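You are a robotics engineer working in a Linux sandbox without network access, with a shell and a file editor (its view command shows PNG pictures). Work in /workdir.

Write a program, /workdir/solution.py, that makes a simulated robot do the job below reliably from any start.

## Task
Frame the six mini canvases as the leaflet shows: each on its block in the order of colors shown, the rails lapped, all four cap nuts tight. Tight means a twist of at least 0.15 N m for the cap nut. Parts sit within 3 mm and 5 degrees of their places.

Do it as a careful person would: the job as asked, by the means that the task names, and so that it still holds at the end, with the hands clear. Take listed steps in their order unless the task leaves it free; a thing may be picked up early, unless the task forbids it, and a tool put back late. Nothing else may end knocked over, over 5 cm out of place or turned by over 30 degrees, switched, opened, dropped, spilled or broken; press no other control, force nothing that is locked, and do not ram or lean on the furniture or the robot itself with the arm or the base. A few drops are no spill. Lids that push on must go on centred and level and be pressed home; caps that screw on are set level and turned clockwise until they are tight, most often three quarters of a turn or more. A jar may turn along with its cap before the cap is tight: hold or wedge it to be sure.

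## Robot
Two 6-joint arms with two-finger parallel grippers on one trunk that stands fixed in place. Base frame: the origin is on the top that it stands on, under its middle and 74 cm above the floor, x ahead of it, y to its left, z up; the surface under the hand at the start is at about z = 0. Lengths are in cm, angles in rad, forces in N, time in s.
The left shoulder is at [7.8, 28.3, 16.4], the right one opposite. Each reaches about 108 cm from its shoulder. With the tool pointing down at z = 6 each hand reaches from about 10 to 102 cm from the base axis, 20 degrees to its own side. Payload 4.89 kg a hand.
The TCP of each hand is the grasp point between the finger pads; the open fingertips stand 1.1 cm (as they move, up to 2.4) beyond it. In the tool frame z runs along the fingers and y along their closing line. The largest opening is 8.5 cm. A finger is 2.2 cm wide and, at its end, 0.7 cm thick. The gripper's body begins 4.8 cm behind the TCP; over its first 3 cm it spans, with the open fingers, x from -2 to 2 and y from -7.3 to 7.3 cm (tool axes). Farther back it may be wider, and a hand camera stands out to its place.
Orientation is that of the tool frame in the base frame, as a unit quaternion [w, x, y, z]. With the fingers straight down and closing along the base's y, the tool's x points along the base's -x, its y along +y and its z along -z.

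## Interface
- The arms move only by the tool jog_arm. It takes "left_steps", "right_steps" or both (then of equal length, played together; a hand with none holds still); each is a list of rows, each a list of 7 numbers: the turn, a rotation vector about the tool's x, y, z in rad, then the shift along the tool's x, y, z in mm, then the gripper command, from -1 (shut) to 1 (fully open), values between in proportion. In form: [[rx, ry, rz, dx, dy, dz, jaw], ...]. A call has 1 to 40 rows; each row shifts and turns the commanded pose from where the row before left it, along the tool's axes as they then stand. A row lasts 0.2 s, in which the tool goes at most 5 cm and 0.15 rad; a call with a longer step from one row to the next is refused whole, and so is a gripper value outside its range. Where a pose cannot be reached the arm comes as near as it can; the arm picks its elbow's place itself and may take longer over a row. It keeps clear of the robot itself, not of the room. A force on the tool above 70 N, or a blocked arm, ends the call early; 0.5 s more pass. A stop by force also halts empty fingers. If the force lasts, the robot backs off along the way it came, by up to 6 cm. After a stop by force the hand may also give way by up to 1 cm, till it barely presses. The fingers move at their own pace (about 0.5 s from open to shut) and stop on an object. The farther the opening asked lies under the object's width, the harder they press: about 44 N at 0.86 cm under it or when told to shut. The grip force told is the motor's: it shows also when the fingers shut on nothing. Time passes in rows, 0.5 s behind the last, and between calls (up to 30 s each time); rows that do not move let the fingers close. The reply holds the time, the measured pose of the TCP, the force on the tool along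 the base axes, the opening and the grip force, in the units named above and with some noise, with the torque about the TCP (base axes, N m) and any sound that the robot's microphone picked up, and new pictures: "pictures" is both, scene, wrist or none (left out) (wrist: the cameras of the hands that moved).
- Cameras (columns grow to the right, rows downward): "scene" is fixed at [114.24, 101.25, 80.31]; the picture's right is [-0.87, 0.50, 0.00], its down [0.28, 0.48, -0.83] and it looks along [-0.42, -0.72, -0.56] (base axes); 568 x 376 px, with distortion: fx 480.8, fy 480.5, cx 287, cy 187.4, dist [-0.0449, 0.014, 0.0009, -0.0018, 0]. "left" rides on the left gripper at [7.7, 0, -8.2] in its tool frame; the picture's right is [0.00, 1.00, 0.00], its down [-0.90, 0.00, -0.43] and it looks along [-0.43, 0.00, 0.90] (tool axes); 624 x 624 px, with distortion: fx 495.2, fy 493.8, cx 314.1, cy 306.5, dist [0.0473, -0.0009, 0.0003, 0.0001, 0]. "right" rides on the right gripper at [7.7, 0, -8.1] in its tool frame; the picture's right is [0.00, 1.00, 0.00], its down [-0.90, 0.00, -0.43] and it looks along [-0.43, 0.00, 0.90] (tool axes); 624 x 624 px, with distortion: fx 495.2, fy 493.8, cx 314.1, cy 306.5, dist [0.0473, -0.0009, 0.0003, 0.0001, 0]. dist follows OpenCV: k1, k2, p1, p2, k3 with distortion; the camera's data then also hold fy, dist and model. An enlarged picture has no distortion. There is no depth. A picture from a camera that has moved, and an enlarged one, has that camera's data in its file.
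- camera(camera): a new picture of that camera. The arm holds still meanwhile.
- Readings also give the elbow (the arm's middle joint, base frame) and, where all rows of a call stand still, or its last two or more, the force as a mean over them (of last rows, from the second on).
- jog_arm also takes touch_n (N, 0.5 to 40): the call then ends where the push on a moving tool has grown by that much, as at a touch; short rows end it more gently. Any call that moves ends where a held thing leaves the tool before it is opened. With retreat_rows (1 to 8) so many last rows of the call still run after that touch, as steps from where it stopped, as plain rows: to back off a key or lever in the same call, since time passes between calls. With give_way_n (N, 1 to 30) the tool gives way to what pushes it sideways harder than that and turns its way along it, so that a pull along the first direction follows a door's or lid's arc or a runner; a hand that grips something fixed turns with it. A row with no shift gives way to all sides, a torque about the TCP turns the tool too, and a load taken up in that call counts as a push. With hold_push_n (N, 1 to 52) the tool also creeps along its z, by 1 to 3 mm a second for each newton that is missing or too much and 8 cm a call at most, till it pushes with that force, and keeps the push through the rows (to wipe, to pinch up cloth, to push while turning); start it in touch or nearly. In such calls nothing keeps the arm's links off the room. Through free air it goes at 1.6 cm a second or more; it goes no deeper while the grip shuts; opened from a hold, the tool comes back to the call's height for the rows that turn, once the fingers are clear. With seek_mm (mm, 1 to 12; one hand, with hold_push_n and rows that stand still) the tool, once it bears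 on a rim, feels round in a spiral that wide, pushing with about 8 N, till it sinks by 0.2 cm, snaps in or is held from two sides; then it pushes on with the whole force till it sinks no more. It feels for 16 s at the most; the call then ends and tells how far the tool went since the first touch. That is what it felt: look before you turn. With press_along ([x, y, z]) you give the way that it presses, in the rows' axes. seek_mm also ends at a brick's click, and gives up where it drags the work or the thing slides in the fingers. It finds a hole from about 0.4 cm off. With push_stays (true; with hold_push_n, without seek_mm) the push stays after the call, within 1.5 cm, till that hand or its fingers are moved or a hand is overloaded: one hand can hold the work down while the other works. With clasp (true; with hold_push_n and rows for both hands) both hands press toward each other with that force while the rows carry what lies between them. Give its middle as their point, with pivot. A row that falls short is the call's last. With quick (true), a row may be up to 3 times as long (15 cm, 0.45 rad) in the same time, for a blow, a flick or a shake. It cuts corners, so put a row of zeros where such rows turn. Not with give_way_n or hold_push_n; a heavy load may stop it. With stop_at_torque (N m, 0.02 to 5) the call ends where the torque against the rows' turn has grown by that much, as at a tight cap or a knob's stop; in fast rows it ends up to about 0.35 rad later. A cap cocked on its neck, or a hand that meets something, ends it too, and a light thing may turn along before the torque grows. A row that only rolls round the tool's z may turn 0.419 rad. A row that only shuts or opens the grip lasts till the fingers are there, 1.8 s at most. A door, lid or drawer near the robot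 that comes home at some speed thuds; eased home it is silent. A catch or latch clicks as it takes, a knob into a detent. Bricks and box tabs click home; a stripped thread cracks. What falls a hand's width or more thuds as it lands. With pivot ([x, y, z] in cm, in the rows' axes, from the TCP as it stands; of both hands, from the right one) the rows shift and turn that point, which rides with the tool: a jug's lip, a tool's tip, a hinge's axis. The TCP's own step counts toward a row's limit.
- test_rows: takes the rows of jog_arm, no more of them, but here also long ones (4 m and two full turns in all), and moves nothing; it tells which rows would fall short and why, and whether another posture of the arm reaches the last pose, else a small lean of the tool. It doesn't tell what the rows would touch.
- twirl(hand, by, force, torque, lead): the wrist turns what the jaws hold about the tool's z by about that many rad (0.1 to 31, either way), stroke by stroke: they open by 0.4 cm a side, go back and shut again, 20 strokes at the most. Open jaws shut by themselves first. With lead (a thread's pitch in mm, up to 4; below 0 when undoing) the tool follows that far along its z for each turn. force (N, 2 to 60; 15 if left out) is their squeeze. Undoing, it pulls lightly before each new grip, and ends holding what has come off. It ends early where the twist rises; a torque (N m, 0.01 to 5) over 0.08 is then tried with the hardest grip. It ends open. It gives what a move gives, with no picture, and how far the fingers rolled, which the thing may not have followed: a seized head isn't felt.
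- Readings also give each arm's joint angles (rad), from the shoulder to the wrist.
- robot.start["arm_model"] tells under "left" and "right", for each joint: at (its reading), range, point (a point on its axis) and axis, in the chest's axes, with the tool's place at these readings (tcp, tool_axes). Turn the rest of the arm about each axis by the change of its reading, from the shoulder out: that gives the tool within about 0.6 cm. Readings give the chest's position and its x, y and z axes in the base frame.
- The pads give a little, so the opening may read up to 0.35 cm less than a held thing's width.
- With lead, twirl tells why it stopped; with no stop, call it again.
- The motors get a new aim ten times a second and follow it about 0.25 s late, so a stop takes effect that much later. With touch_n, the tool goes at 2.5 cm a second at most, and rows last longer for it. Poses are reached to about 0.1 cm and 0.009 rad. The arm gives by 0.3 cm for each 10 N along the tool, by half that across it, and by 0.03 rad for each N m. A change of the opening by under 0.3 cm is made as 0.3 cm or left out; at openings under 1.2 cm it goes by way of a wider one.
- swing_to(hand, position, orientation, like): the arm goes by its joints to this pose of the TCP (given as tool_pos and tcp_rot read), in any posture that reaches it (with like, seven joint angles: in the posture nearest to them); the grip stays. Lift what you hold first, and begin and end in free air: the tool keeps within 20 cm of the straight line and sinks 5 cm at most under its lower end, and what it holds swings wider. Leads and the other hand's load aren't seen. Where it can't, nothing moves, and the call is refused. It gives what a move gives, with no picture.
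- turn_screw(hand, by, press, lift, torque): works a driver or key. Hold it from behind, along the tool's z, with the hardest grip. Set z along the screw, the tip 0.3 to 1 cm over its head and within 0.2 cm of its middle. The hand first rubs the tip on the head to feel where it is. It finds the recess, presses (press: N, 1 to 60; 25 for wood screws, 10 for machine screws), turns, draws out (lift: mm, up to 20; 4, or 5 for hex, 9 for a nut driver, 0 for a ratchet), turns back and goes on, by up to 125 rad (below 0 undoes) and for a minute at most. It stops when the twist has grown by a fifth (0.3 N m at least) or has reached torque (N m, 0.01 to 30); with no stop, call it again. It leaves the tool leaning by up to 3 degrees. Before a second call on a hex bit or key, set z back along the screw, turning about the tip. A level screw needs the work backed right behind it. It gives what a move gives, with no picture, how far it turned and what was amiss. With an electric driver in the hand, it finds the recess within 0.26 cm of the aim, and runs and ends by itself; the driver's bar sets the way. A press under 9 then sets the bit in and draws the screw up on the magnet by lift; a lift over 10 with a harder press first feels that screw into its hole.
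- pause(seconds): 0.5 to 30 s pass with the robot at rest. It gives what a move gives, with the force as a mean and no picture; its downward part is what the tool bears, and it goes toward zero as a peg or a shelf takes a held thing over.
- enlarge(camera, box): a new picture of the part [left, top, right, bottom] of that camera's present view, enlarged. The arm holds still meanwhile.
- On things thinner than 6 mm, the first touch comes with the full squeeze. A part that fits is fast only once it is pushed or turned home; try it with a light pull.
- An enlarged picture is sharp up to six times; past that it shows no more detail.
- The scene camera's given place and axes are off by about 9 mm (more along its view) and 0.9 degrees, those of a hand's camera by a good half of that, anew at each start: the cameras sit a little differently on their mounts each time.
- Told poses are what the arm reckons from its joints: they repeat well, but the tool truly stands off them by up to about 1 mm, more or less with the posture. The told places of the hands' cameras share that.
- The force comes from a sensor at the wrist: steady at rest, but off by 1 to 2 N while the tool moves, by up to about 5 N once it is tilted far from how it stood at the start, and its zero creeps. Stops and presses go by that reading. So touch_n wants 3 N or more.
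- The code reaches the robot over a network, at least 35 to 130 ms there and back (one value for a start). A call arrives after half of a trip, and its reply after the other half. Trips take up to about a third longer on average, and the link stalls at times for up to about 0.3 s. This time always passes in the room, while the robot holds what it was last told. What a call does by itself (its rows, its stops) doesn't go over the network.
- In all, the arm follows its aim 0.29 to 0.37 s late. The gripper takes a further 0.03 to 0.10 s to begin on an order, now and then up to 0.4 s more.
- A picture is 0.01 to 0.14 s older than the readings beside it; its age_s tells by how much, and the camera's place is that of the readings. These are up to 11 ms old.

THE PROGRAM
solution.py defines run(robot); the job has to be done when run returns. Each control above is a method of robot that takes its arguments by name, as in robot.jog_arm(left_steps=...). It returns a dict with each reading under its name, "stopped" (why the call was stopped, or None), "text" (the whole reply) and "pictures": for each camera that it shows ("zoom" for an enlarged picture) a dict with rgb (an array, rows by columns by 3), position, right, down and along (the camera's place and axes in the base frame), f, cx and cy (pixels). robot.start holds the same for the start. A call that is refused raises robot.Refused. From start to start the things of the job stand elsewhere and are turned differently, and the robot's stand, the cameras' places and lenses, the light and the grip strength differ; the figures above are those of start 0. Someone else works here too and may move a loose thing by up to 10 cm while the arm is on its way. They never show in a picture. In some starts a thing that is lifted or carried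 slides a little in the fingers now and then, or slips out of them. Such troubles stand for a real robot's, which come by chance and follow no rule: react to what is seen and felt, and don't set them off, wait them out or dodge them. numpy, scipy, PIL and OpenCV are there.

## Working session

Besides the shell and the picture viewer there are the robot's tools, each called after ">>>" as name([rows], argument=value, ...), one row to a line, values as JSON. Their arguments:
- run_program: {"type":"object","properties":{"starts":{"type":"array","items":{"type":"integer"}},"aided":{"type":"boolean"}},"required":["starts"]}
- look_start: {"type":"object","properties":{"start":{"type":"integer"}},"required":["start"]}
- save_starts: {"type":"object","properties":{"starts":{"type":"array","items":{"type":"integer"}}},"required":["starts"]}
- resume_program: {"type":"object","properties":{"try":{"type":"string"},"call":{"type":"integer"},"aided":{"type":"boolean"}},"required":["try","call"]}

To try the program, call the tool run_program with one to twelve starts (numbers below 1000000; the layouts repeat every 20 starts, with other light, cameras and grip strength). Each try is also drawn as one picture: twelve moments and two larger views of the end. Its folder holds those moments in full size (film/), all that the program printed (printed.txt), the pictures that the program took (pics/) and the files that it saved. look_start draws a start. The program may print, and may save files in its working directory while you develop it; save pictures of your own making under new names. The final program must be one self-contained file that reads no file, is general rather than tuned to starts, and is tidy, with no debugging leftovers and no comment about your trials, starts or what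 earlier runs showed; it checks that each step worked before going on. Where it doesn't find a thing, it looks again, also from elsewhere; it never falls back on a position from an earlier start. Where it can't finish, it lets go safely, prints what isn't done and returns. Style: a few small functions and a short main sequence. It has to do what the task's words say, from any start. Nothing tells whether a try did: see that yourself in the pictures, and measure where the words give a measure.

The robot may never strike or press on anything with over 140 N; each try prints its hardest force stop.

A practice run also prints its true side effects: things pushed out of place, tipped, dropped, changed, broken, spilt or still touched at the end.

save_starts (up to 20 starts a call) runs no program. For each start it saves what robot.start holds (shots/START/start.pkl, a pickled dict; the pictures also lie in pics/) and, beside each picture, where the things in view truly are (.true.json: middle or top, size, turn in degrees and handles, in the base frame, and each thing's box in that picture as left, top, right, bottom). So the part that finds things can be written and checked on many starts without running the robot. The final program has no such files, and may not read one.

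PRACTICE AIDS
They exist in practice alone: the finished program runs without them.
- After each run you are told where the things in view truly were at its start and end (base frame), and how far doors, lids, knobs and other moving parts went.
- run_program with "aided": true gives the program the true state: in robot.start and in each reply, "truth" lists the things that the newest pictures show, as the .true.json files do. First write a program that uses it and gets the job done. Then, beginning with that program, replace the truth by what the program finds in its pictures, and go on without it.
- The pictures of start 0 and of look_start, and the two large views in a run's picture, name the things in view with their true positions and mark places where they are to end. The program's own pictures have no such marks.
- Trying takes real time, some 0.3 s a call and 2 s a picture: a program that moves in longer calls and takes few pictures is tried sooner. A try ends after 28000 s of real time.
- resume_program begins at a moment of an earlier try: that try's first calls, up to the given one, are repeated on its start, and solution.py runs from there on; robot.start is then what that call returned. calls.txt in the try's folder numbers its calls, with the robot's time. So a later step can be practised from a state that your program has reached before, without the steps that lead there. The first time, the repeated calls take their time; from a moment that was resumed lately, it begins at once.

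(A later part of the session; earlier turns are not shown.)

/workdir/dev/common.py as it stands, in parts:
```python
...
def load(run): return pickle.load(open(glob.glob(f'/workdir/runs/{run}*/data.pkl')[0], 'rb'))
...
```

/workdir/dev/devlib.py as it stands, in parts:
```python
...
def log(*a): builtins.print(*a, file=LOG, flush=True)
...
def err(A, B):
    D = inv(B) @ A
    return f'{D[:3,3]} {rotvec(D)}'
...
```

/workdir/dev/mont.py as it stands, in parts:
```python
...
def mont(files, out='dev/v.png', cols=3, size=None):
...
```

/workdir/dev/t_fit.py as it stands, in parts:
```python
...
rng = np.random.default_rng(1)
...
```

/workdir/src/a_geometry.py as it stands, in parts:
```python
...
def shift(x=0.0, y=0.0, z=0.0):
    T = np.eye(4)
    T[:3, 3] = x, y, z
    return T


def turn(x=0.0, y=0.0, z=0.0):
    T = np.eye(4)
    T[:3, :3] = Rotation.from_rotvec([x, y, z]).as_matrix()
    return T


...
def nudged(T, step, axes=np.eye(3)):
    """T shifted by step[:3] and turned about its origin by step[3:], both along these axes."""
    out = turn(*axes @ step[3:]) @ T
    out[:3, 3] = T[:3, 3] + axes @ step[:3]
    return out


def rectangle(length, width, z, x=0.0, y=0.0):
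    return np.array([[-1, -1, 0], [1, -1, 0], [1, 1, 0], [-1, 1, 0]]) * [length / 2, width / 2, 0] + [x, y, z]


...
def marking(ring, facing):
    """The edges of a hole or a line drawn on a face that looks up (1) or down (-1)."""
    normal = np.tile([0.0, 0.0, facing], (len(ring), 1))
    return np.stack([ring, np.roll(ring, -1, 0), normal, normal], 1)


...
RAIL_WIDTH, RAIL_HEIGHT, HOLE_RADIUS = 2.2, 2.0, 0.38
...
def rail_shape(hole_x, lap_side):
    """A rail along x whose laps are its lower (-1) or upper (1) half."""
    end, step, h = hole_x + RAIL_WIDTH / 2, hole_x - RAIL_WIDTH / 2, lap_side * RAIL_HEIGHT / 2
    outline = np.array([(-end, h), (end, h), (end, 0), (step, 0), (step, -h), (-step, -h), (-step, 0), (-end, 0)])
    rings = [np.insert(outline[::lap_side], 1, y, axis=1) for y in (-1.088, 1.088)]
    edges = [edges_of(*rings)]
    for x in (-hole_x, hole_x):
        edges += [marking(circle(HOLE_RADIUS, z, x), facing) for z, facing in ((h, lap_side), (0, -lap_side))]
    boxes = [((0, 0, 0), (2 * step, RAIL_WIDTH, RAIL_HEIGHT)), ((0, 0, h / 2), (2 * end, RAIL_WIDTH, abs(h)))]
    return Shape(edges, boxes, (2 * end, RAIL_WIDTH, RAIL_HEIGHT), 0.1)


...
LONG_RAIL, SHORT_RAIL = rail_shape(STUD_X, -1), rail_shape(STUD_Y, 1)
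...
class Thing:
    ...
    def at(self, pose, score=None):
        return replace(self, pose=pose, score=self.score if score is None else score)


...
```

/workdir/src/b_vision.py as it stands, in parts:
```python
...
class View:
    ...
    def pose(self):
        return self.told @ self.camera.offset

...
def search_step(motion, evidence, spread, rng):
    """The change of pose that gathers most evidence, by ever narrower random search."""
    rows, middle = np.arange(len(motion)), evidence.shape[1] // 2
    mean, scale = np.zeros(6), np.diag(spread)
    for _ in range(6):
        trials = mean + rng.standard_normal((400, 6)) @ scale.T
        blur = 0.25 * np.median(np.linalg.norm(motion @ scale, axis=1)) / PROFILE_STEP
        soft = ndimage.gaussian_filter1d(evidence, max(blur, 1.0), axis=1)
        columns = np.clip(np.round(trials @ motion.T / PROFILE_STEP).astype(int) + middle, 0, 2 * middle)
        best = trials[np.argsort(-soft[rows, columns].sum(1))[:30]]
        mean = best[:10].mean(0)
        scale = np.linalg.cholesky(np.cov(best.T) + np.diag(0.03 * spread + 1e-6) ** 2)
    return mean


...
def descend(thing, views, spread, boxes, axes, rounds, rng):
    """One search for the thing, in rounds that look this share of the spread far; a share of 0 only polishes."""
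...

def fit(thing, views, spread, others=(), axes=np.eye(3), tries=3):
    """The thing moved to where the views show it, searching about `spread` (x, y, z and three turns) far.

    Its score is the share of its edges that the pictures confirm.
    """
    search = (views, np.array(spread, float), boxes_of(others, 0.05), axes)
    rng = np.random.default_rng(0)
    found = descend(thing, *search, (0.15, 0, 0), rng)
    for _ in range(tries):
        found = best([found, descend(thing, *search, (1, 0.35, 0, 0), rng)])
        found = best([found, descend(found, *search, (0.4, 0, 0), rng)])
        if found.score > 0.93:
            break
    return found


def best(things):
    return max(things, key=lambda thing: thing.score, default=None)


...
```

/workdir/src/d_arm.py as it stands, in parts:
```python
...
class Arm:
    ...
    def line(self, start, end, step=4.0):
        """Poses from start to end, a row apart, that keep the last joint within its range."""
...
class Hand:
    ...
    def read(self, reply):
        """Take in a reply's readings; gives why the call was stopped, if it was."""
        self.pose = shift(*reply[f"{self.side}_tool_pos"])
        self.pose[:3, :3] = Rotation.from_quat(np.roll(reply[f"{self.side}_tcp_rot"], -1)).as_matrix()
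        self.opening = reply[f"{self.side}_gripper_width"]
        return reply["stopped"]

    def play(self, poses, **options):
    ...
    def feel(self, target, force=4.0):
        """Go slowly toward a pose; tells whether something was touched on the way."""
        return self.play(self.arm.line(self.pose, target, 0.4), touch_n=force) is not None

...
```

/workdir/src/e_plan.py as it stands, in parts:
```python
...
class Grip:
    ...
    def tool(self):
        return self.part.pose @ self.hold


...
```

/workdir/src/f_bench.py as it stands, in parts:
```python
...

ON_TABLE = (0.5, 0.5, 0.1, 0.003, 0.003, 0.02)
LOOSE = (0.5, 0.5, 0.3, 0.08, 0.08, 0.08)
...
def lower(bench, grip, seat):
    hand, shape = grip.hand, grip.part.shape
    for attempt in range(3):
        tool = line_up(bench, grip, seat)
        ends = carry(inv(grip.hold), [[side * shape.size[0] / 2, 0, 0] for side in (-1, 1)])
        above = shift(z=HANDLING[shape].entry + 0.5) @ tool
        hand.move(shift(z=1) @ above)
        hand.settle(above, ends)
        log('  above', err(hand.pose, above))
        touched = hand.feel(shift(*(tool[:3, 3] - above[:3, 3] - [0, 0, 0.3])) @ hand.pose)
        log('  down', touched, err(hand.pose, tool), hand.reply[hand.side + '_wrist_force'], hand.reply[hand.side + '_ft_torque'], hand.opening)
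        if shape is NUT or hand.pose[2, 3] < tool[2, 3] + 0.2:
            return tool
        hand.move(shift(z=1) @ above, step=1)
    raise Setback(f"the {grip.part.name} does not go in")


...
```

```bash
cd /workdir && for f in dev/build.sh dev/devlib.py dev/e2.py dev/seed.py dev/common.py dev/data.py dev/t_fit.py dev/mont.py; do echo "#### $f"; cat $f; done; ls runs
```

```text
#### dev/build.sh
#!/bin/bash
# usage: build.sh [dev files...]  -> solution.py = src/[a-y]_*.py + dev files (or src/z_*.py)
cd /workdir
if [ $# -eq 0 ]; then cat src/[a-z]_*.py > solution.py; else cat src/[a-y]_*.py dev/devlib.py "$@" > solution.py; fi
python3 -c "import ast;ast.parse(open('/workdir/solution.py').read())" && wc -l solution.py
#### dev/devlib.py


import builtins, pickle, time, traceback
np.set_printoptions(precision=3, suppress=True, linewidth=170)
LOG = open('log.txt', 'w')
def log(*a): builtins.print(*a, file=LOG, flush=True)
def ps(T): return f'[{T[0,3]:.2f} {T[1,3]:.2f} {T[2,3]:.2f} | {np.degrees(heading(T)):.2f} z {T[0,2]:.3f} {T[1,2]:.3f} {T[2,2]:.2f}]'
def err(A, B):
    D = inv(B) @ A
    return f'{D[:3,3]} {rotvec(D)}'
VIEWS = []
_look = Hand.look
def look(self):
    cam = self.robot.camera
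    def spy(**k):
        r = cam(**k); VIEWS.append((self.side, TAG[0], None, None, self.opening, r['pictures'][self.side], r.get('truth'))); return r
    class P: camera = staticmethod(spy)
    robot, self.robot = self.robot, P
    try: v = _look(self)
    finally: self.robot = robot
    VIEWS[-1] = (*VIEWS[-1][:2], self.pose[:3, 3].copy(), self.pose[:3, :3].copy(), *VIEWS[-1][4:])
    v.index = len(VIEWS) - 1
    return v
TAG = ['']
Hand.look = look
_read = Hand.read
def read(self, reply):
    self.reply = reply
    return _read(self, reply)
Hand.read = read
def save(**k): pickle.dump(dict(pics=VIEWS, **k), open('data.pkl', 'wb'))
#### dev/e2.py

def run(robot):
    try: main(robot)
    except Exception: log(traceback.format_exc())
    save()
def main(robot):
    b = Bench(robot); L, R = b.left, b.right
    T = robot.start['truth']
    b.park(L); b.park(R)
    TAG[0] = 'leaf'; b.look(R, aimed((23, 3, 13), 52, 2.5, -0.45))
    lf = dict(centre=[23.3, -1.9], yaw=87)
    b.leaflet = Thing('leaflet', LEAFLET, leaflet_pose(*lf['centre'][:2], lf['yaw']))
    TAG[0] = 'zone'
    for h, s in ((R, -1), (L, 1)):
        for y in (3, 20, 38): b.look(h, flat(46, s * y, 28) @ DOWN)
    B = [t for t in T if 'backb' in t['name']][0]
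    b.board = Thing('backboard', BACKBOARD, flat(*B['centre'][:2], 0, np.radians(B['yaw'])))
    TAG[0] = 'cal'
    for h in (R, L): log('cal', h.side, b.calibrate(h), ps(b.board.pose), h.camera.offset[:3, 3], rotvec(h.camera.offset))
    b.loose = truth_things(T)
    TAG[0] = 'work'
    for h in (L, R):
        for w in (5, 2.2, 0.0):
            h.open_to(w); P = b.board.pose @ flat(10.8, 0, 1.4 + tip_reach(w), 0) @ DOWN
            P = min((P, P @ turn(z=PI)), key=lambda p: abs(h.arm.roll(p)))
            b.travel(h, shift(z=6) @ P); h.move(shift(z=.8) @ P)
            t = h.play(h.arm.line(h.pose, shift(z=-1) @ P, .1), touch_n=3); log('touch', h.side, w, h.opening, err(h.pose, P), t); h.move(shift(z=6) @ P)
    jobs = [(c, flat(*BLOCKS[i], CANVAS_SEAT, PI / 2)) for c, i in (('orange', 2), ('pink', 1), ('purple', 0), ('blue', 5), ('teal', 4), ('yellow', 3))]
    jobs += [('long', flat(0, s * STUD_Y, 2.4, 0)) for s in (1, -1)] + [('short', flat(s * STUD_X, 0, 2.4, PI / 2)) for s in (1, -1)]
    jobs += [('nut', flat(x, y, 4.1)) for x, y in STUDS]
    for name, seat in jobs:
      for attempt in range(3):
       try:
        part = [p for p in b.loose if name in p.name][0]
        grip, goal = best_move(grips(part, b.hands, b.others(part), b.leaflet), lambda g: seat_goals(g, b.board.pose @ seat), b.fixed(), b.leaflet)
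        seat = inv(b.board.pose) @ goal; h = grip.hand
        grip = pick(b, grip)
        tool = lower(b, grip, seat)
        if name == 'nut':
            h.look()
            for k in range(3):
                h.read(robot.twirl(hand=h.side, by=20, force=20, torque=0.25, lead=1.0))
                log('  twirl', err(h.pose, tool), {k: v for k, v in h.reply.items() if k not in robot.start or k in ('time', 'stopped', h.side + '_gripper_width', h.side + '_joint angles')})
                if k == 0: log(h.reply['text'][-400:].replace('\n', ' ; '))
                if h.reply['stopped']: break
        let_go(grip); check(b, grip, seat); break
       except Setback as e:
        log('SETBACK', e)
        if h.opening > grip.width - .5 and h.jaw < 2 * (grip.width - .5) / 8.5 - 1: return
        h.open_to(8.5); h.move(shift(z=12) @ h.pose); h.read(robot.jog_arm(**{h.side + '_steps': [[0] * 6 + [1]]}, pictures='both'))
        b.loose = [t for t in truth_things(h.reply['truth']) if t.pose[2, 3] < 2.1]
    b.park(L); b.park(R)
#### dev/seed.py

def truth_things(T):
    out = []
    for t in T:
        n = t['name']
        if 'canvas' in n and t['tilt'] < 5: out.append(Thing(n, CANVAS, flat(*t['centre'], np.radians(t['yaw'] + 90))))
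        if 'rail' in n and t['tilt'] < 5: out.append(Thing(n, LONG_RAIL if 'long' in n else SHORT_RAIL, flat(*t['centre'], np.radians(t['yaw']))))
        if 'nut' in n and t['tilt'] < 5: out.append(Thing(n, NUT, flat(*t['centre'], 0)))
    return out
def leaflet_pose(x, y, yaw):
    return flat(x, y, 0, np.radians(yaw)) @ shift(0, -9.65, 0) @ turn(x=LEAFLET_SLOPE) @ shift(0, LEAFLET_HEIGHT / 2, 0)
#### dev/common.py
import sys, glob, time, os
sys.path.insert(0, '/workdir/dev')
from data import *; from mont import mont
exec(compile(''.join(open(f).read() for f in sorted(glob.glob('/workdir/src/[a-y]_*.py'))), 'sol', 'exec'))
np.set_printoptions(precision=3, suppress=True, linewidth=170)
def mkview(p, cam):
    T = shift(*p[2]); T[:3, :3] = p[3]
    return View(p[5], cam, T, p[4])
def draw(view, things, scale=1.0, fingers=False, others=()):
    im = cv2.resize(np.clip(view.image, 0, 255).astype(np.uint8)[..., ::-1], None, fx=scale, fy=scale, interpolation=cv2.INTER_CUBIC)
    for t in things:
        pts, n, o = visible_edges(view, t.shape, t.pose, boxes_of(others))
        for u, k in zip((view.project(carry(t.pose, pts)) + .5) * scale - .5, o):
            cv2.circle(im, tuple(np.round(u * 16).astype(int).tolist()), 12, (0, 255, 0) if k else (255, 0, 255), -1, cv2.LINE_AA, 4)
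        u = view.project(t.pose[:3, 3]) * scale
        if np.abs(u).max() < 3000: cv2.putText(im, f'{t.name} {t.score:.2f}', tuple(u.astype(int).tolist()), 0, .4, (255, 255, 255), 1)
    if fingers:
        for T, h in view.fingers:
            P = carry(T, np.array(list(product((-1, 1), repeat=3))) * (h - .1))
            cv2.polylines(im, [cv2.convexHull((view.project(P) * scale).astype(np.int32))], True, (0, 200, 255), 1)
    return im
def load(run): return pickle.load(open(glob.glob(f'/workdir/runs/{run}*/data.pkl')[0], 'rb'))
def camera_of(t, r):
    c = Camera(); c.offset = nudged(np.eye(4), np.r_[t, r]); return c
def crop(view, things, centre, half, scale, **k):
    im = draw(view, things, scale, **k); u = (view.project(np.array(centre, float)) * scale).astype(int); h = int(half * scale)
    im = cv2.copyMakeBorder(im, h, h, h, h, cv2.BORDER_CONSTANT)
    u = np.clip(u, 0, im.shape[0] - 2 * h)
    return im[u[1]:u[1] + 2 * h, u[0]:u[0] + 2 * h]
#### dev/data.py
import pickle
def data(s): return pickle.load(open(f'/workdir/runs/00{6 if s < 10 else 7}_start{s}/data.pkl', 'rb'))
def pics(d, hand, tag): return [p for p in d['pics'] if p[0] == hand and p[1].startswith(tag)]
def truth(d):
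    T = {}
    for L in [d['truth']] + [p[6] for p in d['pics']]:
        for t in L: T[(t['name'], tuple(t['centre']))] = t
    return list(T.values())
import json, glob
def shot(s): return pickle.load(open(f'/workdir/shots/{s}/start.pkl', 'rb'))
def shot_truth(s):
    T = {}
    for f in sorted(glob.glob(f'/workdir/shots/{s}/**/*.true.json', recursive=True)):
        L = json.load(open(f)); L = L if isinstance(L, list) else L.get('things', L)
        for t in L: T[(t['name'], tuple(t['centre']))] = t
    return list(T.values())
#### dev/t_fit.py
from common import *
exec(open('seed.py').read())
T = data(14)['truth']; d = load('011')['pics']; d2 = load('012')['pics']; C = {}
for h in ('right', 'left'):
    c = C[h] = Camera(); calibrate(c, [mkview(p, c) for p in d if p[0] == h and p[1] == 'cal'], Thing('b', BACKBOARD, flat(54.7, -.1, 0, np.radians(-173))))
L = truth_things(T); cases = []
for i, n in ((19, 'orange'), (22, 'pink'), (25, 'purple'), (28, 'blue'), (31, 'teal'), (35, 'yellow'), (38, 'long')):
    p = [t for t in L if n in t.name][0]; L.remove(p); v = mkview(d[i], C[d[i][0]]); cases.append((n, p, v, LOOSE, np.eye(3)))
    v = mkview(d[i + 1], C[d[i][0]]); cases.append((n + ' held', p.at(v.tool @ (shift(-6.6, 0, 2.4) if n == 'long' else shift(0, 0, 1.8)) @ DOWN), v, IN_HAND, v.tool[:3, :3]))
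for i in (34, 36):
    v = mkview(d2[i], C['left']); cases.append(('teal2', Thing('t', CANVAS, v.tool @ shift(0.1, 0, 1.75) @ DOWN), v, IN_HAND, v.tool[:3, :3]))
v = mkview(d[33], C['left']); cases.append(('teal slid', Thing('t', CANVAS, v.tool @ shift(0.1, 0, 1.75) @ DOWN), v, IN_HAND, v.tool[:3, :3]))
rng = np.random.default_rng(1)
for n, p, v, spread, axes in cases:
    ref = fit(p, [v], spread, axes=axes, tries=6); out = []; t0 = time.time()
    for k in range(12):
        f = fit(ref.at(nudged(ref.pose, rng.uniform(-1.4, 1.4, 6) * spread, axes)), [v], spread, axes=axes)
        out.append((np.abs(f.points() - ref.points()).max(), f.score))
    print(f'{n:12} {ref.score:.2f}', (inv(v.tool) @ ref.pose)[:3, 3], f'{(time.time()-t0)/12:.2f}s', 'med', f'{np.median([e for e, s in out]):.2f}', [f'{e:.2f}/{s:.2f}' for e, s in out if e > .15])
#### dev/mont.py
import sys, cv2, numpy as np, glob
def mont(files, out='dev/v.png', cols=3, size=None):
    ims = [cv2.imread(f) if isinstance(f, str) else f for f in files]
    if size: ims = [cv2.resize(i, (size, int(size * i.shape[0] / i.shape[1])), interpolation=cv2.INTER_AREA if size < i.shape[1] else cv2.INTER_CUBIC) for i in ims]
    H = max(i.shape[0] for i in ims); W = max(i.shape[1] for i in ims)
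    rows = (len(ims) + cols - 1) // cols
    M = np.zeros((H * rows, W * cols, 3), np.uint8)
    for k, i in enumerate(ims):
        y, x = k // cols * H, k % cols * W
        M[y:y + i.shape[0], x:x + i.shape[1]] = i
        if isinstance(files[k], str): cv2.putText(M, files[k].split('/')[-1], (x + 3, y + 14), 0, 0.45, (0, 255, 255), 1)
    cv2.imwrite(out, M)
if __name__ == '__main__':
    mont(sys.argv[3:], cols=int(sys.argv[1]), size=int(sys.argv[2]) or None)
002_start7
003_start0
004_start0
005_start0
006_start0
006_start1
006_start2
006_start3
006_start4
006_start5
006_start6
006_start7
006_start8
006_start9
007_start10
007_start11
007_start12
007_start13
007_start14
007_start15
007_start16
007_start17
007_start18
007_start19
008_start1
009_start1
010_start14
011_start14
012_start14
```

```bash
cd /workdir/dev && cat > t1.py <<'E'
from common import *
d = load('011')['pics']; d2 = load('012')['pics']
ims=[cv2.cvtColor(p[5]['rgb'],cv2.COLOR_RGB2BGR) for p in (d[19],d[20],d[21],d[32],d2[34],d[39])]
mont(ims,'v.png',3)
E
python3 t1.py && python3 t_fit.py
```

```text
orange       0.92 [-0.073 -0.005  7.644] 0.06s med 0.01 []
orange held  0.95 [ 0.069 -0.002  1.616] 0.04s med 0.00 ['0.47/0.67', '1.56/0.68', '1.40/0.70']
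pink         0.89 [ 0.069 -0.104  7.768] 0.06s med 0.00 []
pink held    0.92 [0.052 0.01  1.522] 0.06s med 0.56 ['0.78/0.73', '0.61/0.67', '0.57/0.69', '0.56/0.69', '0.81/0.64', '0.57/0.69', '0.57/0.69']
purple       0.92 [-0.111 -0.002  7.705] 0.06s med 0.00 []
purple held  0.93 [0.108 0.032 1.611] 0.04s med 0.00 []
blue         0.93 [-0.052 -0.124  7.789] 0.05s med 0.01 []
blue held    0.96 [0.042 0.008 1.892] 0.03s med 0.00 ['1.04/0.74']
teal         0.92 [-0.087 -0.086  7.941] 0.06s med 0.00 ['0.24/0.93', '0.24/0.93', '0.23/0.93']
teal held    0.97 [0.185 0.021 1.478] 0.03s med 0.02 ['1.63/0.73', '0.55/0.75']
yellow       0.92 [-0.187 -0.102  7.804] 0.06s med 0.00 []
yellow held  0.97 [0.071 0.008 1.61 ] 0.04s med 0.22 ['0.78/0.72', '0.54/0.70', '0.43/0.69', '0.57/0.68', '1.24/0.65', '0.44/0.69']
long         0.91 [-6.677 -0.165  8.395] 0.09s med 0.01 ['0.84/0.75', '0.84/0.75', '0.84/0.75', '0.33/0.73']
long held    0.90 [-6.477 -0.111  1.878] 0.07s med 0.09 []
teal2        0.97 [ 0.125 -0.009  1.724] 0.04s med 0.01 ['0.57/0.79', '0.86/0.70', '0.71/0.75', '0.57/0.79', '1.67/0.73']
teal2        0.97 [0.093 0.046 1.704] 0.03s med 0.01 ['1.02/0.76', '0.88/0.73', '1.20/0.75']
teal slid    0.96 [0.202 0.01  2.098] 0.04s med 0.01 ['1.16/0.76', '1.23/0.74', '1.10/0.75', '0.44/0.76', '0.44/0.73']
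```

View /workdir/dev/v.png

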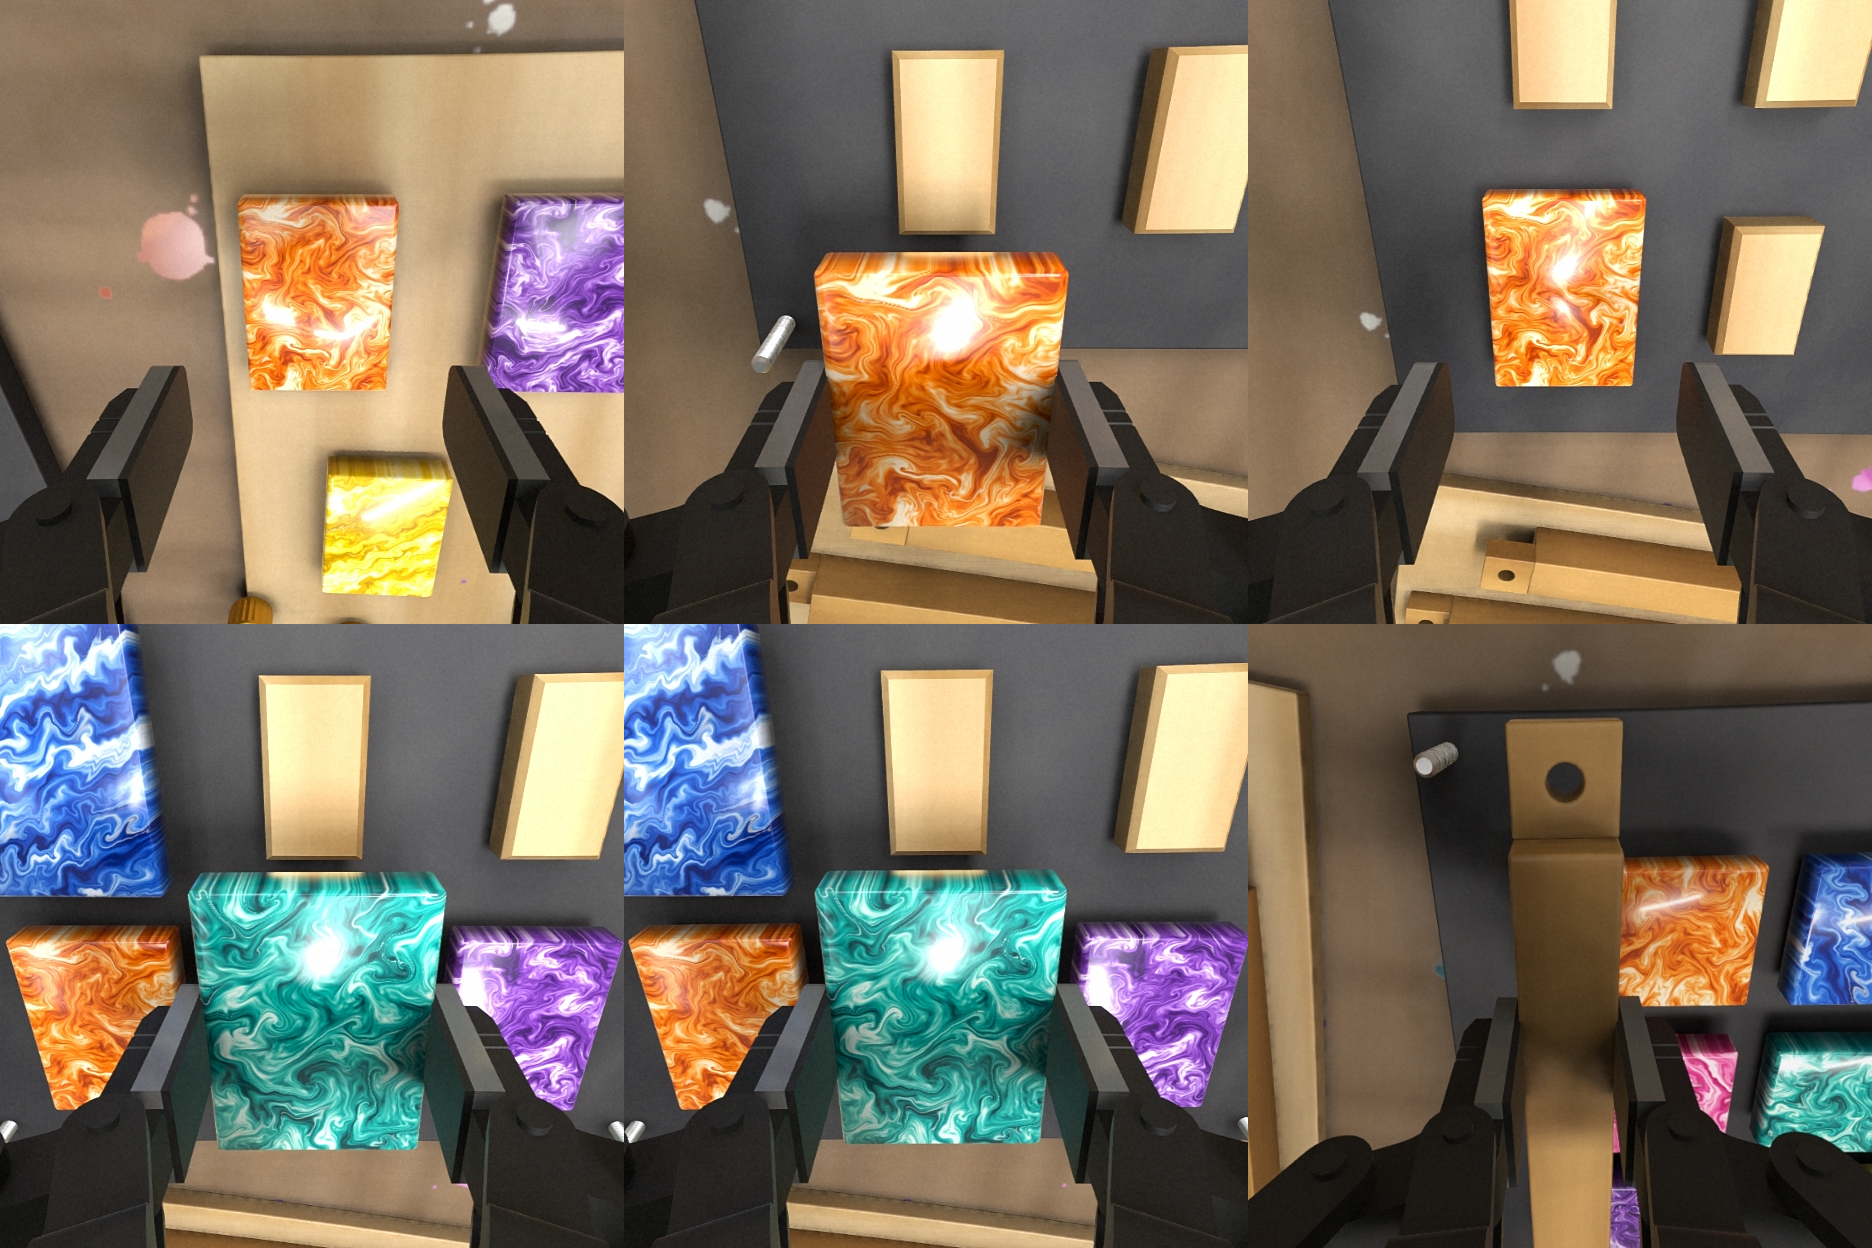

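```bash
cd /workdir && python3 - <<'E'
import re
s=open('src/b_vision.py').read()
s=s.replace("""        soft = ndimage.gaussian_filter1d(evidence, max(blur, 1.0), axis=1)
""","""        soft = ndimage.gaussian_filter1d(ndimage.maximum_filter1d(evidence, 2 * int(blur) + 1, axis=1), max(blur / 2, 1.0), axis=1)
""")
open('src/b_vision.py','w').write(s)
E
cd dev && python3 t_fit.py
cd .. && python3 - <<'E'
s=open('src/b_vision.py').read()
s=s.replace("""    for _ in range(tries):
        found = best([found, descend(thing, *search, (1, 0.35, 0, 0), rng)])
        found = best([found, descend(found, *search, (0.4, 0, 0), rng)])
        if found.score > 0.93:
            break
""","""    for attempt in range(tries):
        start = thing.at(nudged(thing.pose, min(attempt, 1) * rng.uniform(-1.2, 1.2, 6) * spread, axes))
        found = best([found, descend(start, *search, (1, 0.35, 0, 0), rng)])
        found = best([found, descend(found, *search, (0.4, 0, 0), rng)])
        if found.score > 0.94 - 0.015 * attempt:
            break
""").replace("tries=3):","tries=10):")
open('src/b_vision.py','w').write(s)
E
cd dev && python3 t_fit.py
```

```text
orange       0.92 [-0.078 -0.005  7.647] 0.06s med 0.00 []
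orange held  0.95 [ 0.069 -0.002  1.616] 0.02s med 0.00 []
pink         0.89 [ 0.069 -0.104  7.768] 0.05s med 0.00 []
pink held    0.92 [0.052 0.01  1.522] 0.05s med 0.00 []
purple       0.92 [-0.113 -0.002  7.706] 0.05s med 0.00 []
purple held  0.93 [0.108 0.032 1.611] 0.04s med 0.00 []
blue         0.94 [-0.052 -0.124  7.788] 0.03s med 0.01 []
blue held    0.96 [0.042 0.008 1.893] 0.02s med 0.00 []
teal         0.92 [-0.087 -0.086  7.941] 0.05s med 0.00 ['0.24/0.93']
teal held    0.97 [0.185 0.022 1.477] 0.02s med 0.00 []
yellow       0.92 [-0.187 -0.102  7.804] 0.06s med 0.00 []
yellow held  0.97 [0.071 0.009 1.61 ] 0.02s med 0.00 []
long         0.91 [-6.677 -0.165  8.391] 0.09s med 0.00 ['0.84/0.75', '0.84/0.75']
long held    0.90 [-6.478 -0.109  1.907] 0.07s med 0.15 ['0.16/0.89', '0.15/0.89', '0.19/0.90', '0.17/0.89']
teal2        0.97 [ 0.125 -0.009  1.724] 0.02s med 0.00 []
teal2        0.97 [0.093 0.046 1.704] 0.02s med 0.01 []
teal slid    0.96 [0.202 0.01  2.098] 0.03s med 0.00 ['0.44/0.76']
orange       0.92 [-0.078 -0.005  7.648] 0.05s med 0.01 []
orange held  0.95 [ 0.068 -0.002  1.616] 0.02s med 0.00 []
pink         0.89 [ 0.069 -0.104  7.768] 0.09s med 0.00 []
pink held    0.92 [0.052 0.01  1.522] 0.06s med 0.00 []
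purple       0.93 [-0.111 -0.002  7.705] 0.05s med 0.00 []
purple held  0.93 [0.108 0.032 1.611] 0.04s med 0.00 []
blue         0.94 [-0.052 -0.124  7.788] 0.04s med 0.01 []
blue held    0.96 [0.042 0.008 1.893] 0.02s med 0.00 []
teal         0.92 [-0.087 -0.086  7.941] 0.06s med 0.00 ['0.24/0.93', '0.23/0.93']
teal held    0.97 [0.186 0.022 1.477] 0.02s med 0.00 []
yellow       0.92 [-0.188 -0.102  7.804] 0.06s med 0.00 []
yellow held  0.97 [0.071 0.009 1.61 ] 0.02s med 0.00 []
long         0.91 [-6.677 -0.166  8.402] 0.11s med 0.02 []
long held    0.90 [-6.477 -0.109  1.895] 0.12s med 0.12 ['0.18/0.90']
teal2        0.97 [ 0.125 -0.009  1.724] 0.02s med 0.00 []
teal2        0.97 [0.093 0.046 1.704] 0.02s med 0.01 []
teal slid    0.96 [0.203 0.01  2.098] 0.03s med 0.00 []
```

```bash
cd /workdir && python3 - <<'E'
s=open('dev/e2.py').read()
a=s.index("    for h in (L, R):\n        for w in"); b=s.index("    jobs = [(c,")
open('dev/e2.py','w').write(s[:a]+s[b:])
E
dev/build.sh dev/seed.py dev/e2.py
```

```text
971 solution.py
```

>>> run_program(starts=[14], aided=true)

```text
start 14: the program ran to its end; ended at 382 s after 262 calls; force stops 0; side effects: ff short2 is still touched; picture: runs/013_start14/film.png
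truly, at the start (base frame, cm): frame backboard middle [54.7, -0.1, 2.2], turned -173.0 degrees; long rail middle [55.3, -37.4, 1.9], turned 176.0 degrees; short rail middle [56.8, -31.7, 1.9], turned 176.0 degrees; long rail middle [56.2, -25.8, 1.9], turned 176.0 degrees; short rail middle [57.6, -20.1, 1.9], turned 176.0 degrees; purple mini canvas middle [44.5, 31.0, 1.5], turned 90.0 degrees; pink mini canvas middle [55.5, 39.5, 1.5], turned 90.0 degrees; orange mini canvas middle [44.5, 22.5, 1.5], turned 90.0 degrees; yellow mini canvas middle [55.6, 25.3, 1.5], turned 88.0 degrees; teal mini canvas middle [44.5, 39.5, 1.5], turned 90.0 degrees; blue mini canvas middle [64.7, 34.8, 1.5], turned 70.0 degrees; cap nut middle [63.7, 24.2, 1.6], turned -33.0 degrees; cap nut middle [66.6, 19.6, 1.6], turned 149.0 degrees; cap nut middle [61.9, 19.2, 1.6], turned 104.0 degrees; cap nut middle [62.0, 41.4, 1.6], turned 105.0 degrees; parts board middle [52.5, 31.0, 0.5], turned 90.0 degrees
truly, at the end (base frame, cm): frame backboard middle [54.7, -0.1, 2.2], turned -173.0 degrees; long rail middle [56.0, -10.2, 2.4], turned -173.0 degrees; short rail middle [42.2, -1.6, 2.4], turned -83.0 degrees; long rail middle [53.4, 10.1, 2.4], turned -173.0 degrees; short rail middle [67.1, 1.5, 5.8], turned -83.0 degrees; purple mini canvas middle [62.2, -3.4, 2.6], turned 7.0 degrees; pink mini canvas middle [55.3, -4.3, 2.6], turned 7.0 degrees; orange mini canvas middle [48.3, -5.1, 2.6], turned 7.0 degrees; yellow mini canvas middle [61.1, 4.9, 2.6], turned 7.0 degrees; teal mini canvas middle [54.1, 4.0, 2.6], turned 7.0 degrees; blue mini canvas middle [47.3, 3.1, 2.6], turned 7.0 degrees; cap nut middle [63.7, 24.2, 1.6], turned -33.0 degrees; cap nut middle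 [66.6, 19.6, 1.6], turned 149.0 degrees; cap nut middle [61.9, 19.2, 1.6], turned 104.0 degrees; cap nut middle [62.0, 41.4, 1.6], turned 105.0 degrees; parts board middle [56.0, -28.7, 0.5], turned 86.0 degrees
```

```bash
cd /workdir && grep -v "^  at\|flat" runs/013_start14/log.txt | cut -c1-190 | tail -62
```

```text
SETBACK the fingers missed the blue mini canvas
pick blue mini canvas left 0.93 [57.12 36.10 1.58 | 156.67 z 0.013 -0.005 1.00] moved [-0.019 -0.004  0.084] [ 0.    -0.014 -0.006] view 29 w 5.00 6.10
  shut 5.0 31.3 [-0.3, 0.1, 0.8]
  held 0.95 [ 0.036 -0.079  0.035] [-0.    -0.006 -0.001] [0.08 0.06 1.77 | -0.06 z -0.007 -0.004 -1.00] view 30
  board 0.94 [54.71 -0.15 0.02 | -173.04 z -0.001 0.001 1.00]
  above [ 0.019  0.032 -0.061] [-0.002 -0.003  0.   ]
  down True [-0.022  0.037 -0.11 ] [-0.002 -0.003  0.   ] [0.0, -0.8, 1.5] [0.05, -0.01, 0.01] 5.0
  check 0.95 [-0.044 -0.026  0.14 ] [-0.004 -0.014  0.   ] view 31 t 188.7
pick teal mini canvas left 0.92 [44.57 39.47 1.41 | 179.82 z -0.032 0.004 1.00] moved [-0.067  0.034 -0.086] [ 0.004  0.032 -0.003] view 32 w 5.00 6.10
  shut 5.0 38.7 [-0.5, -0.6, 0.4]
  held 0.97 [ 0.113 -0.069  0.197] [-0.002 -0.008  0.003] [0.15 0.06 1.62 | 0.16 z -0.012 0.002 -1.00] view 33
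  board 0.93 [54.70 -0.15 0.03 | -173.05 z 0.001 0.000 1.00]
  above [-0.015 -0.007  0.009] [0.007 0.004 0.002]
  down True [-0.017 -0.007 -0.131] [0.004 0.003 0.002] [0.0, -0.3, 0.9] [-0.02, -0.03, 0.01] 5.0
  check 0.94 [-0.035  0.02   0.126] [-0.    -0.011 -0.002] view 34 t 216.1
pick yellow mini canvas left 0.93 [55.63 25.27 1.55 | 178.03 z 0.015 -0.000 1.00] moved [-0.034  0.032  0.047] [ 0.    -0.015  0.   ] view 35 w 5.00 6.10
  shut 5.0 31.2 [0.2, -0.2, 0.9]
  held 0.97 [-0.02   0.046  0.074] [ 0.001 -0.007  0.002] [-0.02 0.01 1.80 | 0.04 z -0.009 0.001 -1.00] view 36
  board 0.96 [54.71 -0.14 0.08 | -173.00 z 0.002 -0.001 1.00]
  above [-0.031  0.013  0.043] [-0.002  0.    -0.002]
  down True [-0.04  -0.009 -0.077] [ 0.001  0.    -0.002] [0.1, -0.1, 0.8] [-0.02, -0.01, 0.01] 5.0
  check 0.97 [-0.021 -0.024  0.146] [-0.003 -0.01   0.001] view 37 t 241.2
pick long rail right 0.90 [55.41 -37.51 1.95 | 175.98 z -0.011 0.002 1.00] moved [-0.115  0.099  0.051] [ 0.001  0.011 -0.   ] view 38 w 2.20 3.30
  shut 2.19 38.3 [-0.5, 0.0, 0.7]
  held 0.92 [0.054 0.04  0.177] [-0.008  0.     0.006] [-6.45 -0.11 2.24 | -0.06 z -0.001 0.000 -1.00] view 39
  board 0.95 [54.73 -0.19 0.04 | -173.00 z 0.001 -0.001 1.00]
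  above [ 0.002 -0.003 -0.013] [-0.001 -0.004 -0.001]
  down True [-0.044 -0.039 -0.113] [-0.001 -0.004 -0.001] [-1.3, -1.0, 2.5] [0.14, -0.2, 0.0] 2.19
  check 0.95 [-0.054  0.011  0.088] [ 0.011 -0.007  0.002] view 40 t 270.3
pick long rail right 0.90 [56.24 -25.93 1.82 | 176.00 z -0.004 -0.001 1.00] moved [-0.051  0.131 -0.078] [-0.001  0.004 -0.   ] view 41 w 2.20 3.30
  shut 2.19 31.5 [-1.2, -0.7, 1.0]
  held 0.88 [0.021 0.108 0.288] [-0.004  0.002  0.002] [-6.54 -0.07 2.08 | -0.23 z 0.005 -0.008 -1.00] view 42
  board 0.93 [54.80 -0.13 -0.03 | -172.81 z -0.000 0.000 1.00]
  above [0.001 0.05  0.017] [-0.003 -0.003 -0.003]
  down True [ 0.011  0.05  -0.183] [-0.003 -0.003 -0.003] [0.1, -0.4, 0.4] [0.05, 0.05, 0.0] 2.19
  check 0.96 [ 0.04  -0.021  0.093] [0.007 0.    0.001] view 43 t 295.8
pick short rail right 0.86 [56.76 -31.83 2.05 | 175.93 z 0.016 0.044 1.00] moved [0.035 0.133 0.148] [ 0.045 -0.013 -0.001] view 44 w 2.20 3.30
  shut 2.19 38.0 [-0.3, 0.0, 0.9]
  held 0.83 [ 0.142 -0.035  0.123] [-0.004 -0.001  0.008] [-4.10 0.01 2.25 | -0.15 z 0.001 0.002 -1.00] view 45
  board 0.91 [54.65 -0.16 -0.13 | -172.87 z 0.003 -0.004 1.00]
  above [0.001 0.03  0.019] [ 0.002 -0.003  0.001]
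  down True [-0.032 -0.034 -0.271] [ 0.002 -0.003  0.001] [0.0, 0.0, 1.1] [-0.01, -0.05, 0.01] 2.19
  held 0.92 [-0.015  0.009 -0.017] [-0.005 -0.007 -0.   ] [-4.11 0.00 2.26 | -0.15 z -0.006 -0.004 -1.00] view 46
  board 0.92 [54.67 -0.16 -0.06 | -172.87 z 0.004 -0.006 1.00]
  above [-0.01  -0.018  0.045] [-0.     0.005 -0.003]
  down True [-0.039 -0.052 -0.194] [-0.     0.005 -0.003] [-0.5, 0.1, 1.0] [-0.14, -0.12, 0.01] 2.19
  check 0.93 [0.    0.048 0.05 ] [-0.001 -0.002  0.001] view 47 t 331.8
pick short rail right 0.92 [57.62 -20.27 2.01 | 175.95 z 0.013 0.053 1.00] moved [-0.029  0.169  0.107] [ 0.054 -0.009 -0.001] view 48 w 2.20 3.30
  shut 2.19 30.9 [-0.6, -0.1, 1.6]
  held 0.82 [ 0.237  0.038 -0.073] [-0.002 -0.036  0.002] [-3.96 -0.04 2.50 | 0.02 z -0.036 0.006 -1.00] view 49
  board 0.91 [54.73 -0.17 0.06 | -173.05 z 0.004 0.001 1.00]
  above [ 0.018  0.008 -0.026] [ 0.    -0.002 -0.002]
  down True [-0.026  0.059 -1.135] [ 0.    -0.002 -0.002] [-0.4, -0.5, -0.2] [0.04, -0.07, -0.02] 2.19
  held 0.94 [-0.072 -0.008  0.067] [-0.003  0.     0.002] [-4.04 -0.03 2.44 | -0.08 z -0.036 0.003 -1.00] view 50
  board 0.92 [54.73 -0.18 0.01 | -172.90 z 0.000 -0.000 1.00]
  above [-0.129  0.003 -0.004] [-0.002  0.003  0.007]
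  down True [-0.075  0.017 -0.986] [-0.002  0.003  0.007] [-0.1, -0.3, 0.6] [-0.02, -0.04, 0.0] 2.19
  held 0.94 [ 0.024  0.011 -0.073] [-0.011 -0.021  0.   ] [-4.01 -0.04 2.51 | -0.09 z -0.057 -0.008 -1.00] view 51
  board 0.91 [54.72 -0.17 0.13 | -173.00 z 0.001 -0.002 1.00]
  above [-0.036  0.022 -0.033] [-0.002 -0.001  0.006]
  down True [-0.088  0.016 -0.901] [-0.002 -0.001  0.003] [0.3, 0.3, -0.1] [-0.04, -0.07, 0.03] 2.19
SETBACK the short rail does not go in
```

```bash
cd /workdir/dev && cat > t1.py <<'E'
from common import *
d = load('013')['pics']
ims=[cv2.resize(cv2.cvtColor(d[i][5]['rgb'],cv2.COLOR_RGB2BGR)[:400,110:510],None,fx=1.5,fy=1.5,interpolation=cv2.INTER_CUBIC) for i in (43,45,47,49,50,51)]
mont(ims,'v.png',3)
E
python3 t1.py
```

```text
(no output)
```

View /workdir/dev/v.png

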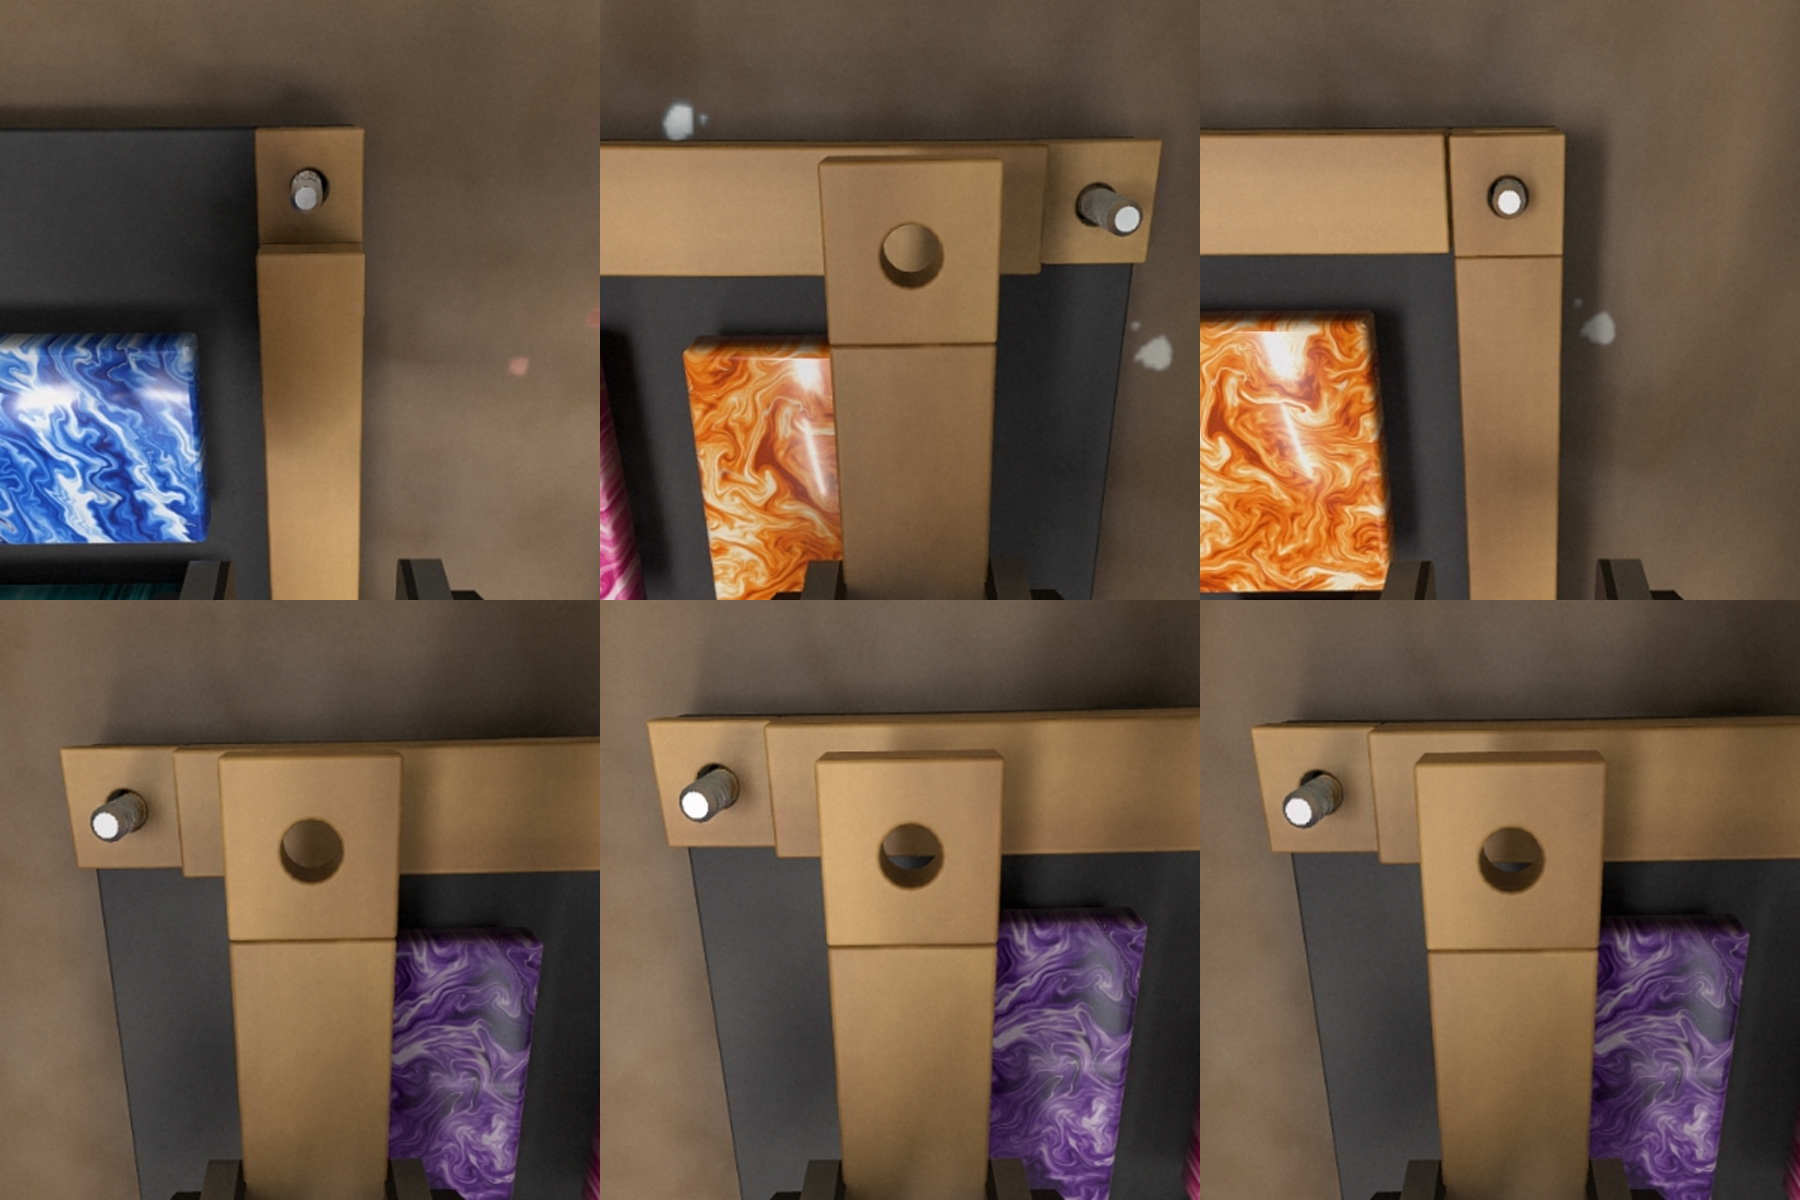

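```bash
cd /workdir && python3 - <<'E'
s=open('src/a_geometry.py').read()
s=s.replace("""    boxes = [((0, 0, 0), (2 * step, RAIL_WIDTH, RAIL_HEIGHT))""","""    edges.append(marking(rectangle(2 * step, 2.176, h), lap_side)[1::2])
    boxes = [((0, 0, 0), (2 * step, RAIL_WIDTH, RAIL_HEIGHT))""")
open('src/a_geometry.py','w').write(s)
s=open('src/f_bench.py').read()
s=s.replace("""        touched = hand.feel(shift(*(tool[:3, 3] - above[:3, 3] - [0, 0, 0.3])) @ hand.pose)
""","""        touched = False
        if shape in (LONG_RAIL, SHORT_RAIL):
            touched = hand.feel(shift(z=tool[2, 3] + 1.35 - hand.pose[2, 3]) @ hand.pose)
            log('  on studs', touched, err(hand.pose, tool), hand.reply[hand.side + '_wrist_force'])
            if not touched:
                outward = np.sign(tool[:3, 1] @ (tool - bench.board.pose)[:3, 3])
                for k in range(1):
                    hand.play(hand.arm.line(hand.pose, hand.pose @ shift(y=0.17 * outward) @ turn(z=-0.008 * outward), 0.1))
                    log('  out', outward, err(hand.pose, tool), hand.reply[hand.side + '_wrist_force'], hand.reply[hand.side + '_ft_torque'])
        touched = touched or hand.feel(shift(z=tool[2, 3] - 0.4 - hand.pose[2, 3]) @ hand.pose)
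""").replace("tool[2, 3] + 0.2:","tool[2, 3] + 0.45:").replace("ON_TABLE = (0.5, 0.5, 0.1,","ON_TABLE = (0.5, 0.5, 0.04,")
open('src/f_bench.py','w').write(s)
E
dev/build.sh dev/seed.py dev/e2.py
```

```text
981 solution.py
```

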